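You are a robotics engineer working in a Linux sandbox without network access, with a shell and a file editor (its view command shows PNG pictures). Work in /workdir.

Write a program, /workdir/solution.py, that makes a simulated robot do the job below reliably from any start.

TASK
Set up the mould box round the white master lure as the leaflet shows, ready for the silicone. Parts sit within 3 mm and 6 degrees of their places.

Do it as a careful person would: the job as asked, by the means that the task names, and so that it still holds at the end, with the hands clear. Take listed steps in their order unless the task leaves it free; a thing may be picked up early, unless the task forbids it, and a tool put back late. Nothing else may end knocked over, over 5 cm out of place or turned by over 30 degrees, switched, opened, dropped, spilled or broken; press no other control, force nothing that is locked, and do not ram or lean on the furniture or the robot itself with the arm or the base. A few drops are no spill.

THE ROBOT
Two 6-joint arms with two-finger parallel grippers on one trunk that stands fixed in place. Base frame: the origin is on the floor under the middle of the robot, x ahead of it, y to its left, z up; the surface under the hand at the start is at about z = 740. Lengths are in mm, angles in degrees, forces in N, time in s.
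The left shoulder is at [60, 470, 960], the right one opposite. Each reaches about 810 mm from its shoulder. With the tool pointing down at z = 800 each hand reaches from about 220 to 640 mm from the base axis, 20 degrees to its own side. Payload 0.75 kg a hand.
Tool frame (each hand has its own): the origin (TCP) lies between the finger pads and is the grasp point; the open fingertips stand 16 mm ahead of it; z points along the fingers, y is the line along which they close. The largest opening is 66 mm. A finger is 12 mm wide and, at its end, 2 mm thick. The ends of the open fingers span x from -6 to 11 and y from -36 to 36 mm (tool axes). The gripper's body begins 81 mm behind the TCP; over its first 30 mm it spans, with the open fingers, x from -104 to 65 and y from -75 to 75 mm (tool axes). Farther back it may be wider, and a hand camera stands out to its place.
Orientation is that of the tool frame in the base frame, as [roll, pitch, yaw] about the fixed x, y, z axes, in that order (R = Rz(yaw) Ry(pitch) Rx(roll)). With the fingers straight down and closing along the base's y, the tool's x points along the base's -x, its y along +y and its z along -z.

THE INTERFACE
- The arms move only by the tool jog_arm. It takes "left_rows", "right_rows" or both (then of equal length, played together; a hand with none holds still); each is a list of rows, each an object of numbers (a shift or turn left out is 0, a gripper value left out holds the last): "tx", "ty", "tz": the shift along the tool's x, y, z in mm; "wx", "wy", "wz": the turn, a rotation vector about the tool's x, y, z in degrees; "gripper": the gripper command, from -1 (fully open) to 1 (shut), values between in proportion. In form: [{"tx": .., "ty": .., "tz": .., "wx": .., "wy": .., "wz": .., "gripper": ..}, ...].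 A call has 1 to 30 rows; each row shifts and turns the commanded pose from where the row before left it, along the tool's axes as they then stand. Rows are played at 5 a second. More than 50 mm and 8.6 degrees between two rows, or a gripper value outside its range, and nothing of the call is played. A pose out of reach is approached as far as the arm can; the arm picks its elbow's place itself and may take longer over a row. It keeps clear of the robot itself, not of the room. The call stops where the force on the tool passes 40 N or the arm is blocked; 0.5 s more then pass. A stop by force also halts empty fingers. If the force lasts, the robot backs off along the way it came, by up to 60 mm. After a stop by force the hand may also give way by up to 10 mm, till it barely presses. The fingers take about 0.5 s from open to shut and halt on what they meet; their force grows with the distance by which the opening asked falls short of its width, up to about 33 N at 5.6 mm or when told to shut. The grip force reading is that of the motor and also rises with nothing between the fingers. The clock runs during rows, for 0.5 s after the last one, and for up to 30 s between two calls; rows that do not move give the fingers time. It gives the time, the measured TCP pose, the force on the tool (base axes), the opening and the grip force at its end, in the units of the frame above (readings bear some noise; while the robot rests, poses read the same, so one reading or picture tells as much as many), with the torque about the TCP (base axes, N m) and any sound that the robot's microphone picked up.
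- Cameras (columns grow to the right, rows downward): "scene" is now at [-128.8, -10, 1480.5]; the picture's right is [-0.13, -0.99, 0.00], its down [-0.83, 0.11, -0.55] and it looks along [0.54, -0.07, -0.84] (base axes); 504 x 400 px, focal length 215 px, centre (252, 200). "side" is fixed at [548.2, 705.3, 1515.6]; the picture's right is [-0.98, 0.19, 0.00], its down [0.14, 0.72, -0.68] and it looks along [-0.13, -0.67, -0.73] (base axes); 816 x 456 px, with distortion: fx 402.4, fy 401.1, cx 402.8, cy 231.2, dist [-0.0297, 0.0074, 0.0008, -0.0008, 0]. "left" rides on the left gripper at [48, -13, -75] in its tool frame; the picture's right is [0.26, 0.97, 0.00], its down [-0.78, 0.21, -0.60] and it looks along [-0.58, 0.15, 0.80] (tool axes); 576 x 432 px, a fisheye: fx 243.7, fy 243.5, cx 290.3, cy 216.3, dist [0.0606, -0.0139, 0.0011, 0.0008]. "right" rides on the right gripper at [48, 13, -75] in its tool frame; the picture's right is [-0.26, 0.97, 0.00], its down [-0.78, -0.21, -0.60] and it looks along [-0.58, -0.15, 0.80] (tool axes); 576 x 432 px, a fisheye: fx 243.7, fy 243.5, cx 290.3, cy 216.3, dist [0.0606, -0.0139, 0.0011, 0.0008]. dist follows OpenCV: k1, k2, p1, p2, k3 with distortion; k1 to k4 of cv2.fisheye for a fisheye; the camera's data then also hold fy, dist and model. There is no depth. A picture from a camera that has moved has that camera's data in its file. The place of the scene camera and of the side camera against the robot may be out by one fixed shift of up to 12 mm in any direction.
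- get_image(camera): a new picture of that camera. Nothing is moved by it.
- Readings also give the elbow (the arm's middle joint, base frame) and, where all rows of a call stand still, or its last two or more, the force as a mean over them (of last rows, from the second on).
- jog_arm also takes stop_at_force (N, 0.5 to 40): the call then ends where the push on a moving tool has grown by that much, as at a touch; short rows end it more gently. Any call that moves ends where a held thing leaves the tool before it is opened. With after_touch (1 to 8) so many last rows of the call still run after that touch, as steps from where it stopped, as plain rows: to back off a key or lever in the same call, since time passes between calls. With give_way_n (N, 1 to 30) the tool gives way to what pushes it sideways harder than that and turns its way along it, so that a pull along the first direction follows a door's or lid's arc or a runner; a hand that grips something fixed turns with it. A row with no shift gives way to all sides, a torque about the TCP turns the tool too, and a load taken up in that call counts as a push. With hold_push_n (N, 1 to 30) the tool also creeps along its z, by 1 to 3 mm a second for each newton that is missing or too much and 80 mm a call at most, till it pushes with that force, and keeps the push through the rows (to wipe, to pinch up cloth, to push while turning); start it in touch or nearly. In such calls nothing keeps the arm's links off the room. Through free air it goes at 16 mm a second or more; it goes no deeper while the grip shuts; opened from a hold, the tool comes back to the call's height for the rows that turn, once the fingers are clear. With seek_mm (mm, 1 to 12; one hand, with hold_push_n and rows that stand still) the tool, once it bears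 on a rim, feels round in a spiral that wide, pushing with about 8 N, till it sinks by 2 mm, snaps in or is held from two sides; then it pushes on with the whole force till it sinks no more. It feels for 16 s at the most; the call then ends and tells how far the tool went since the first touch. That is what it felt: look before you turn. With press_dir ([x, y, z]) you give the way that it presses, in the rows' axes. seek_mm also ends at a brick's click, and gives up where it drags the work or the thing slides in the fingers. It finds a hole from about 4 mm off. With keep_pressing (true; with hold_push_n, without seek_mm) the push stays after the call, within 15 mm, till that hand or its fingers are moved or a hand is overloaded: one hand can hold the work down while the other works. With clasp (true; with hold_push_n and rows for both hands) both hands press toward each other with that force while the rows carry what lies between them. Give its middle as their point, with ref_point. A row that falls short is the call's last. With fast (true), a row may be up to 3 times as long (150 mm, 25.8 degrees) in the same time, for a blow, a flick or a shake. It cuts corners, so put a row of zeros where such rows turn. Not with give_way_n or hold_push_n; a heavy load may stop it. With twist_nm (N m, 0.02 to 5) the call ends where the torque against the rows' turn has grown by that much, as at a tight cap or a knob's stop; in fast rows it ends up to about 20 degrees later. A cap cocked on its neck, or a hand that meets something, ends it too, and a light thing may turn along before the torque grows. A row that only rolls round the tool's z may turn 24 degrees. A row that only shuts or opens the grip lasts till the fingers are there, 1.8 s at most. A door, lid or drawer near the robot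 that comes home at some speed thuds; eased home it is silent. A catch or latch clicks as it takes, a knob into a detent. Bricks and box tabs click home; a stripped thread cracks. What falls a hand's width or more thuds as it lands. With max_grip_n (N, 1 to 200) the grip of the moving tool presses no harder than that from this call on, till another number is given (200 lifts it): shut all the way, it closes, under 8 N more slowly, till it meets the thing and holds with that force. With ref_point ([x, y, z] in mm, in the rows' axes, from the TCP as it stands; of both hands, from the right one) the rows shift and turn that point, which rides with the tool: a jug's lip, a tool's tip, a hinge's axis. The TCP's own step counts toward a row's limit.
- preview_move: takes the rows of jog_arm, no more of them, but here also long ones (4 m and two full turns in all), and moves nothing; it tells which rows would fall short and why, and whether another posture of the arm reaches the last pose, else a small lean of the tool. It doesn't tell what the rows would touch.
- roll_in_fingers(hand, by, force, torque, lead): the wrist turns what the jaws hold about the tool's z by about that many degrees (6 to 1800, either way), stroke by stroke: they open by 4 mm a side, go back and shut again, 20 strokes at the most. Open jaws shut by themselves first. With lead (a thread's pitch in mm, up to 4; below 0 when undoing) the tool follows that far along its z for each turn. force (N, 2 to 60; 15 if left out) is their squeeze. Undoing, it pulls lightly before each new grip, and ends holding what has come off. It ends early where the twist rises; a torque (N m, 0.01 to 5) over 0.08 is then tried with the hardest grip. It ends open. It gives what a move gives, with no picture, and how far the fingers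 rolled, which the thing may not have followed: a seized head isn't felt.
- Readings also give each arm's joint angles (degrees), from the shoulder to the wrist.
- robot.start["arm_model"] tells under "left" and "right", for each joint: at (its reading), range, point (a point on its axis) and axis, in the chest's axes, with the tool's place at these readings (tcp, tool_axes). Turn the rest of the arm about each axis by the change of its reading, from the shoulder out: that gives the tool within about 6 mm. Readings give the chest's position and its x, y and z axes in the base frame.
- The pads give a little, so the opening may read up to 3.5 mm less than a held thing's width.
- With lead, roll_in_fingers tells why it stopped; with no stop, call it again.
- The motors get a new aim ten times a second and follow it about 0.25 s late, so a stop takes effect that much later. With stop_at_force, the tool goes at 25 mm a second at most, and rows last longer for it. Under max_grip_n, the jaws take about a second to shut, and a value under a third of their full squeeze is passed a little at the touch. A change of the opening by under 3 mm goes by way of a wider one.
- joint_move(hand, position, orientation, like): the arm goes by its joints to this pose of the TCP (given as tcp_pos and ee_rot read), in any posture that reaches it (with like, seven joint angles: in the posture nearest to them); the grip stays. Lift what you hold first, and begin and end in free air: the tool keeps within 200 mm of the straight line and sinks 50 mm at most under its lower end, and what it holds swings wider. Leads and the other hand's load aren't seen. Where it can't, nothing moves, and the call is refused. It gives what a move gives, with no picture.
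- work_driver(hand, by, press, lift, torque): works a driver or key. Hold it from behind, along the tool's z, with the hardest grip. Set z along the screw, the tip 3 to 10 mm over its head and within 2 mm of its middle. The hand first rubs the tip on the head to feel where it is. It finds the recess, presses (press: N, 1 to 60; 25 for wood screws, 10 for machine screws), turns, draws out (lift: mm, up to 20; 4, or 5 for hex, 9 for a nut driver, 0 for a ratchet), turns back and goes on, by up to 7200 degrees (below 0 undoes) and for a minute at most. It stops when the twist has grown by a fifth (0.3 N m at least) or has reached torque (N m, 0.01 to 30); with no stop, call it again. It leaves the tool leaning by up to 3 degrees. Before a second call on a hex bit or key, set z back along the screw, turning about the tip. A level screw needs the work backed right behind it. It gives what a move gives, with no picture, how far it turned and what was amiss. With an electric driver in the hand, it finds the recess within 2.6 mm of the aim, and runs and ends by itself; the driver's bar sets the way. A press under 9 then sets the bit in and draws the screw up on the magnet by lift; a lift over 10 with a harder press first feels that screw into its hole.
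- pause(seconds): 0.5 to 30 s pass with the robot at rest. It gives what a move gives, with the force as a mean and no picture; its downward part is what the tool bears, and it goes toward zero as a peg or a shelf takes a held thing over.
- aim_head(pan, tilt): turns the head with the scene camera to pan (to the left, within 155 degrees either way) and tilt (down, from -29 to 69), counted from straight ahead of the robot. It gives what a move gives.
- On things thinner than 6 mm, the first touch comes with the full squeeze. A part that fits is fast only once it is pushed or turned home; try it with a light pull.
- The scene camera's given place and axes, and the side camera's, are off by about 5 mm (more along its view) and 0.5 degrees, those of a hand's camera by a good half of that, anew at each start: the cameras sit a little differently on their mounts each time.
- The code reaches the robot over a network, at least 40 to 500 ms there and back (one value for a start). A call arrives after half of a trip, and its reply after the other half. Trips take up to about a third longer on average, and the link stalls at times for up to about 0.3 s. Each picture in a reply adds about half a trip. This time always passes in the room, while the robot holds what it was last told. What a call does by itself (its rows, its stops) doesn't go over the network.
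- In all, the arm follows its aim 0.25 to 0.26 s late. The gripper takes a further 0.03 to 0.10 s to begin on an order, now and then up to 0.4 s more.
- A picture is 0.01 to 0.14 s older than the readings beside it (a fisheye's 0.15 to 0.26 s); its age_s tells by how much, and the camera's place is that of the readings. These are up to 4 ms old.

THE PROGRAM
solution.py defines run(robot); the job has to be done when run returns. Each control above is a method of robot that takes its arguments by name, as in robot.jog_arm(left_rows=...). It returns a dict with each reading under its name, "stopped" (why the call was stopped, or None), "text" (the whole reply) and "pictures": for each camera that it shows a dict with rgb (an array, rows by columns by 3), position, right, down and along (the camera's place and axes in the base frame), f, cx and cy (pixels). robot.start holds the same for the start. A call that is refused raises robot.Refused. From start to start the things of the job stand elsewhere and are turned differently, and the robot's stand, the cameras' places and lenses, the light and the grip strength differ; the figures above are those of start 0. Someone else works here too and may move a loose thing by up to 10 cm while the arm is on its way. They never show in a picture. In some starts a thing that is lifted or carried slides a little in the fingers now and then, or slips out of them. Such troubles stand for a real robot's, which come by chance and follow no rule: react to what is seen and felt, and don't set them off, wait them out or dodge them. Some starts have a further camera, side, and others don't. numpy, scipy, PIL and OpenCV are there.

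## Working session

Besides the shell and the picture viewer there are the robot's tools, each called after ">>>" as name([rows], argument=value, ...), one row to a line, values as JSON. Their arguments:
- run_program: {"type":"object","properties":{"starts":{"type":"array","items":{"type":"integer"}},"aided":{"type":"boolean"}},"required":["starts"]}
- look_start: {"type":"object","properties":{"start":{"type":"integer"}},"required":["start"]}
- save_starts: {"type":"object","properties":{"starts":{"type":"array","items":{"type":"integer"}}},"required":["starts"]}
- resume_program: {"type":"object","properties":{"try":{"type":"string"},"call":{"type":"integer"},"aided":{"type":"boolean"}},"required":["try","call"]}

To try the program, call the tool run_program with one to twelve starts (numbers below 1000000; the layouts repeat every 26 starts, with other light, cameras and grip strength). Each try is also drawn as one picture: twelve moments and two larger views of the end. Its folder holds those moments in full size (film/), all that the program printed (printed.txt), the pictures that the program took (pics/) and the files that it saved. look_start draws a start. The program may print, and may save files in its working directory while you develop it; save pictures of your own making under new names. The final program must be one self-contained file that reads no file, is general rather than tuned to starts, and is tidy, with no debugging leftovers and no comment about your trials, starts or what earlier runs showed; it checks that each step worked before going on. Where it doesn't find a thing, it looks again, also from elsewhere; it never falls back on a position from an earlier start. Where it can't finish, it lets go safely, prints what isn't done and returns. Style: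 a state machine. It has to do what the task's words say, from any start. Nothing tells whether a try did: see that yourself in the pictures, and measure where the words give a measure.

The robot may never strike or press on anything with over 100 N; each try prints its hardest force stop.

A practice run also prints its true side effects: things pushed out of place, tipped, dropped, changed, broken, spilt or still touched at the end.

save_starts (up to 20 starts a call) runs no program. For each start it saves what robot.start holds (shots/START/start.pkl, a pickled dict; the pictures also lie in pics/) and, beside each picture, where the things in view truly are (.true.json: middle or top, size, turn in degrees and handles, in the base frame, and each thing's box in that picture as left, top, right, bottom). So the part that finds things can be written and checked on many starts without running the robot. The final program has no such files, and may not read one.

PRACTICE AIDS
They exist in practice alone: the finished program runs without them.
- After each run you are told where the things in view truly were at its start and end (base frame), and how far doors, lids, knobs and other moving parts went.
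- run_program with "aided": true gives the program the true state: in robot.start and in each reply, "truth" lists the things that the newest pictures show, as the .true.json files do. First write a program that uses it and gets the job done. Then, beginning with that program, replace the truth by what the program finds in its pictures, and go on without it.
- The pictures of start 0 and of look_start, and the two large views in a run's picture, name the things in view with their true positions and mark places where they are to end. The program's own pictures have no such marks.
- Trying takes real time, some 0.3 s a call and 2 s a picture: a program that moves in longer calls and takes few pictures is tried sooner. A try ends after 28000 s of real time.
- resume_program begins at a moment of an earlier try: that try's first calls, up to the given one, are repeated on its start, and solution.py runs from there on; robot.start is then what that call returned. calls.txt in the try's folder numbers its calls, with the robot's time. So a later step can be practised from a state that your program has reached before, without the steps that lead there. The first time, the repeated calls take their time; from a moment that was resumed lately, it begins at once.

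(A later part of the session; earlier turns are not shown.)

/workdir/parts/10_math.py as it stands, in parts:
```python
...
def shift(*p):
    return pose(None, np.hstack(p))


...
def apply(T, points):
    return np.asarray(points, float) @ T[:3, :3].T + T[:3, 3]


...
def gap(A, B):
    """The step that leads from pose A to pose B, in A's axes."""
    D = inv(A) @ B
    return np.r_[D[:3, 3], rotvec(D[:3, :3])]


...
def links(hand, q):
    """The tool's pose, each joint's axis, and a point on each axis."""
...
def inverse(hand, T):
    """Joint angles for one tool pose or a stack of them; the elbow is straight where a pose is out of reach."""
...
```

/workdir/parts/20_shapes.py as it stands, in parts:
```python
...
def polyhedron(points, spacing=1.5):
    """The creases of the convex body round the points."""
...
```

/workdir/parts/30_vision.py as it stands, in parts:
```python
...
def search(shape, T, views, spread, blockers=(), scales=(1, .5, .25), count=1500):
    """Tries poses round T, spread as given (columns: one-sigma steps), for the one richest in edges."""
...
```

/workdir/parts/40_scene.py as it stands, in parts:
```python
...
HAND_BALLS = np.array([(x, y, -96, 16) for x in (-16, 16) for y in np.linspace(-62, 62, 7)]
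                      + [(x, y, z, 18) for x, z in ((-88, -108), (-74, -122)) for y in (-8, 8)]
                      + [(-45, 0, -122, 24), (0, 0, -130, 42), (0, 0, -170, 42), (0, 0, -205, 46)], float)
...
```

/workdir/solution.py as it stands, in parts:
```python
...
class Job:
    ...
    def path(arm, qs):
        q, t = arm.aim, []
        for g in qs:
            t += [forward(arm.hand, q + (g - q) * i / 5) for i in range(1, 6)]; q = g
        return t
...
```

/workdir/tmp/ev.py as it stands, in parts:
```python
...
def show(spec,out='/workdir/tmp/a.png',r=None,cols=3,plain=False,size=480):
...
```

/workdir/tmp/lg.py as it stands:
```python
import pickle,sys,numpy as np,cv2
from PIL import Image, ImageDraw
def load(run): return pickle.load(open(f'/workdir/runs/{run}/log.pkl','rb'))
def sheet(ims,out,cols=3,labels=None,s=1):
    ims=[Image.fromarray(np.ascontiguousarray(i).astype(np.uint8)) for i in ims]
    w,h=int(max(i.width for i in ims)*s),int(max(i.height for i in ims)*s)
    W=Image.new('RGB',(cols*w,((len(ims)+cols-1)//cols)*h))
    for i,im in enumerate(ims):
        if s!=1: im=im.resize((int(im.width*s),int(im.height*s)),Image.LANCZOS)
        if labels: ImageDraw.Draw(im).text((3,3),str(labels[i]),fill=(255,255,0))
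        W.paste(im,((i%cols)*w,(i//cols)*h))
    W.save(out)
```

```bash
cd /workdir && cat > tmp/pv.py <<'EOF'
import sys; sys.path.insert(0,'/workdir/tmp')
from lib import *
import re,collections
D=pickle.load(open('/workdir/runs/016_start0/pv.pkl','rb'))
balls=np.vstack([HAND_BALLS,(50,-13,-88,18)])
for d in [d for d in D if d[0]=='body' and 'body' in d[3]]:
    T=d[1]; P=apply(T,balls[:,:3]); i=(P[:,0]-balls[:,3]).argmin(); q=inverse('left',T); _,_,pts=links('left',q)
    print('%3.0f'%d[2],re.search(r'short: (.*?)\(',d[3]).group(1)[:14],re.search(r'short by ([\d\.]+)',d[3]).group(1),'tcp',T[:3,3].round(),'ball',i,P[i].round(),'wrist',pts[3].round(),'q',q.round(),inverse('left',shift(50,0,110)@T).round()[3:])
print()
for d in [d for d in D if d[0]=='body' and 'body' not in d[3]]:
    T=d[1]; P=apply(T,balls[:,:3]); i=(P[:,0]-balls[:,3]).argmin(); q=inverse('left',T); _,_,pts=links('left',q)
    if P[i,0]-balls[i,3]<135: print('%3.0f'%d[2],'tcp',T[:3,3].round(),'ball',i,P[i].round(),'wrist',pts[3].round(),'q',q.round())
for d in [d for d in D if d[0]=='hands' and 'other' in d[3]]: print(d[3][:150], gap(d[2],d[1]).round())
EOF
python3 tmp/pv.py
```

```text
  0 row 8, 9, 10  6.0 tcp [225. 418. 825.] ball 13 [152. 506. 841.] wrist [206. 615. 854.] q [-45.  40. 146.  52.  78. -18.] [58. 94.  7.]
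 24 row 10  26.0 tcp [204. 332. 762.] ball 13 [186. 408. 846.] wrist [276. 414. 929.] q [ 15.  20. 148.  49.  40.  10.] [32. 64. 34.]
  3 row 10  3.0 tcp [240. 252. 826.] ball 21 [ 148.  268. 1009.] wrist [ 150.  268. 1004.] q [ 66.   1. 147. -57.  27. -19.] [-28.  43. -62.]
-13 row 8, 9, 10  9.0 tcp [280. -96. 853.] ball 21 [ 93. -50. 923.] wrist [ 98. -52. 921.] q [ 86.  53.  71. -83.  64. -53.] [-78.  62. -69.]
 24 row 9, 10  10.0 tcp [307. 449. 775.] ball 15 [190. 376. 795.] wrist [243. 261. 791.] q [  49.   53.  126.  -60.   86. -103.] [ -67.   93. -121.]
 24 row 10  4.0 tcp [298.  76. 852.] ball 21 [158. 157. 978.] wrist [162. 155. 975.] q [  72.   20.  125. -104.   33.  -64.] [ -70.   28. -108.]
 24 row 10  6.0 tcp [210.  48. 829.] ball 13 [177. 105. 923.] wrist [ 249.   89. 1021.] q [ 64.  26. 101.  21.  49.  91.] [17. 70. 93.]
 10 row 10  20.0 tcp [212. 112. 822.] ball 13 [155. 161. 910.] wrist [226. 223. 988.] q [ 56.  14. 132.  73.  23.  70.] [ 40.  41. 103.]
-12 row 10  11.0 tcp [236.  -6. 845.] ball 21 [  86. -115.  933.] wrist [  90. -112.  931.] q [ 87.  66.  43. -53. 109.  78.] [-60. 113.  62.]
  3 row 10  22.0 tcp [241.  66. 803.] ball 21 [145.  27. 980.] wrist [148.  28. 976.] q [ 79.  35.  95. -35.  61.  62.] [-32.  73.  47.]
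 -2 row 9, 10  22.0 tcp [308.  18. 795.] ball 21 [155.  91. 910.] wrist [159.  90. 907.] q [  75.   38.  109. -103.   41.  -45.] [-86.  35. -73.]
 24 row 10  5.0 tcp [212. 295. 846.] ball 7 [174. 224. 930.] wrist [ 253.  208. 1021.] q [ 54.  12. 125.  -5.  71.   8.] [-8. 93. -0.]
 24 row 10  6.0 tcp [211. 128. 799.] ball 6 [233. 209. 878.] wrist [350. 241. 887.] q [ 38.  39. 114.  67.  72.  81.] [60. 84. 99.]
 -1 row 9, 10  22.0 tcp [262. -76. 783.] ball 21 [142.  -1. 932.] wrist [145.  -3. 928.] q [  80.   46.   86.  -65.   34. -123.] [ -47.   39. -149.]
-14 row 10  22.0 tcp [221.  56. 838.] ball 21 [106. -43. 974.] wrist [109. -41. 971.] q [  85.   46.   75.  -37.   91. -116.] [ -41.  100. -130.]
-14 row 7, 8, 9, 1 9.0 tcp [235. 496. 765.] ball 15 [139. 595. 787.] wrist [184. 634. 899.] q [-53.  27. 150.  55.  49.  37.] [48. 67. 68.]
-10 row 10  4.0 tcp [259. 307. 794.] ball 14 [143. 268. 861.] wrist [201. 205. 956.] q [ 62.  20. 132. -37.  55. -90.] [ -34.   72. -110.]
 15 row 9, 10  10.0 tcp [203. 129. 798.] ball 13 [166. 193. 886.] wrist [242. 196. 981.] q [ 56.  19. 125.  41.  32.  67.] [27. 54. 80.]
 24 row 10  8.0 tcp [209.   6. 838.] ball 7 [162.  22. 942.] wrist [ 238.   67. 1026.] q [ 66.  28.  97.  22.  44. -10.] [18. 65. -7.]
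 -3 row 10  20.0 tcp [237. -81. 784.] ball 21 [ 141. -103.  964.] wrist [ 144. -102.  959.] q [ 82.  62.  46. -29.  77.  80.] [-29.  91.  66.]
 24 row 10  10.0 tcp [318. 166. 812.] ball 21 [192. 171. 974.] wrist [195. 171. 970.] q [ 66.  21. 126. -69.  36. -77.] [ -48.   43. -111.]
 -5 row 10  3.0 tcp [249.  -1. 829.] ball 21 [148.  59. 997.] wrist [151.  57. 993.] q [ 78.  29. 102. -50.  33.   8.] [-32.  44. -18.]

 -5 tcp [281.  79. 841.] ball 21 [149. 129. 989.] wrist [152. 127. 985.] q [ 75.  21. 119. -75.  36.  -9.]
 23 tcp [212. 249. 848.] ball 13 [142. 187. 916.] wrist [194.  90. 968.] q [ 71.  30. 108. -20.  92. 137.]
 -2 tcp [221. 120. 863.] ball 21 [ 98.  -0. 975.] wrist [101.   3. 972.] q [ 85.  39.  90. -41.  95. 134.]
 16 tcp [212. 282. 861.] ball 21 [ 130.  187. 1023.] wrist [ 132.  189. 1019.] q [ 76.   7. 133. -33.  67. 135.]
 13 tcp [239. 144. 821.] ball 15 [146. 158. 924.] wrist [193.  66. 999.] q [  72.   29.  102.  -21.   69. -143.]
 24 tcp [253. 296. 870.] ball 21 [ 143.  277. 1042.] wrist [ 146.  278. 1037.] q [ 66.  -8. 148. -50.  43.  -8.]
  1 tcp [246.  48. 853.] ball 21 [111. 114. 993.] wrist [114. 112. 989.] q [ 81.  22. 118. -78.  38. 108.]
 24 tcp [221.  39. 848.] ball 15 [145.  32. 965.] wrist [ 243.   23. 1046.] q [  68.   33.   83.    4.   70. -121.]
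 24 tcp [231.  25. 867.] ball 14 [148.  25. 979.] wrist [ 241.   32. 1066.] q [  68.   30.   85.    4.   65. -106.]
 22 tcp [311. 128. 871.] ball 21 [166.   1. 942.] wrist [170.   4. 940.] q [ 77.  44.  87. -57.  96.  10.]
 10 tcp [304.  78. 796.] ball 21 [163.  13. 930.] wrist [167.  15. 927.] q [  77.   44.   90.  -52.   70. -143.]
 20 tcp [315. 197. 796.] ball 21 [173. 209. 944.] wrist [176. 209. 940.] q [ 66.  22. 135. -92.  38. 149.]
right hand would fall short: row 10 (row 10: the arm would meet the other arm; short by 21.0 mm and 0.0 degrees; no clear posture reaches the last pos [ 38. -22.  18. -19.  38.  65.]
right hand would fall short: row 10 (row 10: the arm would meet the other arm; short by 23.0 mm and 0.0 degrees; no clear posture reaches the last pos [  49.   -5.   29.  -41.  -34. -116.]
right hand would fall short: row 10 (row 10: the arm would meet the other arm; short by 11.0 mm and 0.0 degrees; another posture of the arm reaches th [ 12. -41.   6.  70.  19. 139.]
right hand would fall short: row 10 (row 10: the arm would meet the other arm; short by 7.0 mm and 0.0 degrees; no clear posture reaches the last pose [  -3.    0.   15.  -76.  -19. -153.]
```

View /workdir/start0/pics/000_scene.png

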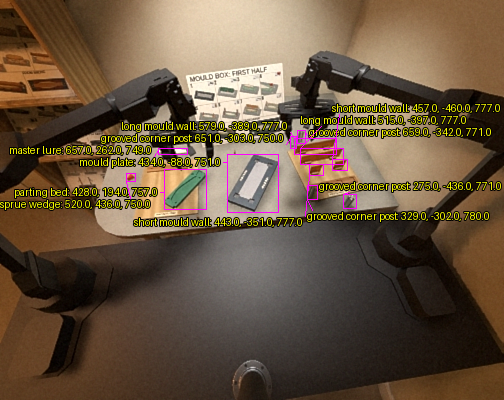

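```bash
cd /workdir && cat > tmp/pv.py <<'EOF'
import sys; sys.path.insert(0,'/workdir/tmp')
from lib import *
import re,collections
D=[d for d in pickle.load(open('/workdir/runs/016_start0/pv.pkl','rb')) if d[0]=='body']
y=np.array(['body' in d[3] for d in D]); Ts=np.array([d[1] for d in D])
best=[]
for x0,x1,hy,z0,z1 in itertools.product((-104,-80),(65,40),(75,55),(-81,-50),(-111,-150,-200)):
    P=polyhedron(np.array(list(itertools.product((x0,x1),(-hy,hy),(z0,z1))),float),8)[:,:3]
    W=np.einsum('nij,pj->npi',Ts[:,:3,:3],P)+Ts[:,None,:3,3]
    for X0,Z0 in itertools.product(range(120,200,5),range(820,940,5)):
        d=np.maximum(W[...,0]-X0,W[...,2]-Z0).min(1)
        best.append((((d<0)!=y).sum(),((d>0)&y).sum(),x0,x1,hy,z0,z1,X0,Z0))
best.sort(); print(*best[:8],sep='\n'); print(*[b for b in best if b[1]==0][:6],sep='\n')
_,_,x0,x1,hy,z0,z1,X0,Z0=best[0]
P=polyhedron(np.array(list(itertools.product((x0,x1),(-hy,hy),(z0,z1))),float),8)[:,:3]
W=np.einsum('nij,pj->npi',Ts[:,:3,:3],P)+Ts[:,None,:3,3]; d=np.maximum(W[...,0]-X0,W[...,2]-Z0).min(1)
print([(round(d[i]),int(y[i])) for i in np.argsort(d)[:50]], [round(x) for x in d[y]])
EOF
python3 tmp/pv.py
```

```text
(np.int64(11), np.int64(5), -80, 40, 75, -81, -200, 160, 855)
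(np.int64(11), np.int64(6), -80, 40, 75, -81, -150, 160, 855)
(np.int64(11), np.int64(9), -104, 65, 55, -81, -200, 155, 835)
(np.int64(11), np.int64(10), -104, 40, 55, -81, -200, 160, 830)
(np.int64(11), np.int64(10), -104, 40, 55, -81, -150, 160, 830)
(np.int64(11), np.int64(10), -104, 65, 55, -81, -200, 160, 830)
(np.int64(11), np.int64(10), -104, 65, 55, -81, -150, 160, 830)
(np.int64(11), np.int64(11), -104, 65, 55, -81, -200, 165, 825)
(np.int64(35), np.int64(0), -104, 40, 55, -50, -111, 180, 885)
(np.int64(35), np.int64(0), -104, 40, 55, -50, -111, 180, 890)
(np.int64(36), np.int64(0), -104, 40, 55, -50, -111, 180, 895)
(np.int64(37), np.int64(0), -104, 40, 55, -50, -150, 180, 885)
(np.int64(37), np.int64(0), -80, 40, 55, -50, -111, 190, 885)
(np.int64(37), np.int64(0), -80, 40, 75, -50, -150, 175, 890)
[(-51, 1), (-46, 1), (-41, 1), (-34, 1), (-32, 1), (-28, 1), (-25, 1), (-24, 0), (-21, 1), (-20, 0), (-19, 0), (-14, 1), (-12, 0), (-12, 1), (-11, 1), (-10, 0), (-8, 0), (-7, 1), (-7, 1), (-5, 1), (-3, 1), (-2, 1), (0, 1), (1, 0), (3, 0), (3, 0), (4, 0), (5, 0), (7, 0), (8, 0), (9, 1), (10, 0), (10, 0), (11, 0), (11, 0), (14, 0), (14, 0), (15, 0), (15, 0), (18, 0), (18, 0), (19, 0), (20, 0), (20, 0), (20, 0), (21, 0), (21, 0), (22, 0), (23, 0), (24, 0)] [-25, -2, -5, -32, -7, -12, 41, -7, -28, -21, -41, 36, 35, -46, -34, -51, -11, 9, 49, -14, 0, -3]
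```

```bash
cd /workdir && cat > tmp/pv.py <<'EOF'
import sys; sys.path.insert(0,'/workdir/tmp')
from lib import *
import re,collections
from scipy.optimize import differential_evolution
D=[d for d in pickle.load(open('/workdir/runs/016_start0/pv.pkl','rb')) if d[0]=='body']
y=np.array(['body' in d[3] for d in D]); Ts=np.array([d[1] for d in D])
def dist(p,n):
    X0,Z0=p[:2]; S=p[2:].reshape(n,4); W=np.einsum('nij,pj->npi',Ts[:,:3,:3],S[:,:3])+Ts[:,None,:3,3]
    return (np.hypot(np.maximum(W[...,0]-X0,0),np.maximum(W[...,2]-Z0,0))-S[:,3]).min(1)
for n in (1,2,3):
    r=differential_evolution(lambda p:np.log1p(np.exp(np.clip(np.where(y,1,-1)*dist(p,n)/3,-30,30))).sum(),[(100,180),(820,960)]+[(-90,60),(-60,60),(-260,0),(20,130)]*n,seed=1,maxiter=300,tol=1e-4)
    d=dist(r.x,n); print(n,r.x.round(),((d<0)!=y).sum(),np.sort(d[y])[-5:].round(),np.sort(d[~y])[:5].round())
EOF
python3 tmp/pv.py
```

```text
1 [144. 820. -11.  -0. -86. 105.] 15 [19. 20. 21. 25. 28.] [-14. -10.  -4.  -3.  -2.]
2 [ 180.  845.  -90.    3. -113.   22.   -3.   -4.  -39.   45.] 11 [ 1.  3.  3.  6. 15.] [-5. -4. -3. -3. -1.]
3 [ 156.  841.   -0.  -18.  -46.   63.    1.   60.    0.   20.  -90.    2. -130.   41.] 2 [-4. -3. -2.  0.  4.] [0. 0. 2. 2. 3.]
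```

```bash
cd /workdir && cat > tmp/pv.py <<'EOF'
import sys; sys.path.insert(0,'/workdir/tmp')
from lib import *
D=[d for d in pickle.load(open('/workdir/runs/016_start0/pv.pkl','rb')) if d[0]=='body']
y=np.array(['body' in d[3] for d in D]); Ts=np.array([d[1] for d in D])
res=[]
for X0,Z0,cz,r,hr in itertools.product((155,160,165),(840,850,860),(-30,-45,-60),(55,60,65,70,75),(36,42)):
    S=np.array([(0,0,cz,r),(-90,0,-125,hr),(0,0,-200,46)],float); W=np.einsum('nij,pj->npi',Ts[:,:3,:3],S[:,:3])+Ts[:,None,:3,3]
    d=(np.hypot(np.maximum(W[...,0]-X0,0),np.maximum(W[...,2]-Z0,0))-S[:,3]).min(1); res.append((int(((d>0)&y).sum()),int(((d<0)&~y).sum()),X0,Z0,cz,r,hr))
res.sort(); print(res[:5],[r for r in res if r[0]==1][:3],[r for r in res if r[0]==2][:3])
EOF
python3 tmp/pv.py
```

```text
[(0, 17, 160, 850, -30, 75, 36), (0, 17, 165, 850, -30, 70, 36), (0, 19, 160, 850, -30, 75, 42), (0, 19, 165, 850, -30, 70, 42), (0, 21, 165, 840, -30, 75, 36)] [(1, 11, 155, 850, -45, 75, 36), (1, 11, 155, 850, -45, 75, 42), (1, 13, 155, 860, -45, 75, 36)] [(2, 10, 165, 850, -45, 65, 36), (2, 11, 160, 850, -60, 75, 36), (2, 11, 160, 850, -45, 70, 36)]
```

```bash
cd /workdir && python3 - <<'EOF'
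import sys; sys.path.insert(0,'/workdir/tmp')
from ev import *
show([('015_start13',[94,106,116,99]),('015_start16',[13,14])],plain=True,cols=3)
EOF
ls tmp/*.png | head -40; grep -n "flat\|t90\|t89" runs/015_start1[67]/log.txt runs/015_start24/log.txt | head
```

```text
tmp/a.png
tmp/b.png
tmp/c.png
tmp/d.png
tmp/peg.png
tmp/sides0.png
tmp/sides1.png
tmp/sides2.png
tmp/wedge.png
runs/015_start16/log.txt:8:  76.7 c40    short wall [ 467 -337  777] t0; short wall [ 469 -447  777] t0; long wall [ 533 -390  777] t0; long wall [ 598 -389  777] t0; bed [354 269 756] t0; lure [348  39 749] t5; wedge [742 355 749] t0; peg [423 406 744] t90; peg [566 398 760] t2; peg [550  67 750] t0; peg [298  65 750] t0; post [ 429 -288  780] t0; post [ 324 -174  771] t0; post [ 683 -442  750] t90; post [268 -66 771] t0;
runs/015_start16/log.txt:222: 908.5 c531 CHECK long wall p131 0.46/130 TRUE [-17.1  10.6 -21.6] t90
runs/015_start17/log.txt:8:  77.2 c39    short wall [ 440 -305  777] t0; short wall [ 440 -415  777] t0; long wall [ 505 -360  777] t0; long wall [ 570 -360  777] t0; bed [368 270 757] t0; lure [714 314 751] t4; wedge [571 137 750] t0; peg [314 207 759] t0; peg [449 382 759] t0; peg [559 417 751] t0; peg [431 208 760] t0; post [ 330 -277  780] t0; post [ 472 -352  780] t0; post [ 615 -339  771] t0; post [ 571 -206  750] t90;
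runs/015_start17/log.txt:270:1069.7 c605 CHECK long wall p153 0.34/183 TRUE [ -5.9  -5.6 -22.9] t90
runs/015_start24/log.txt:8:  89.4 c44    short wall [ 508 -297  777] t0; short wall [ 503 -407  777] t0; long wall [ 570 -355  777] t0; long wall [ 635 -357  777] t0; bed [438 385 757] t0; lure [524 330 759] t4; wedge [381  12 749] t0; peg [373 125 750] t0; peg [367  56 750] t0; peg [574 336 759] t0; peg [572 367 759] t0; post [370 -70 771] t0; post [ 366 -508  749] t90; post [ 726 -290  750] t90; post [ 380 -374  779] t1;
runs/015_start24/log.txt:168: 720.8 c382 CHECK post p106 0.54/156 TRUE [0.3 0.4 0.3] t90
```

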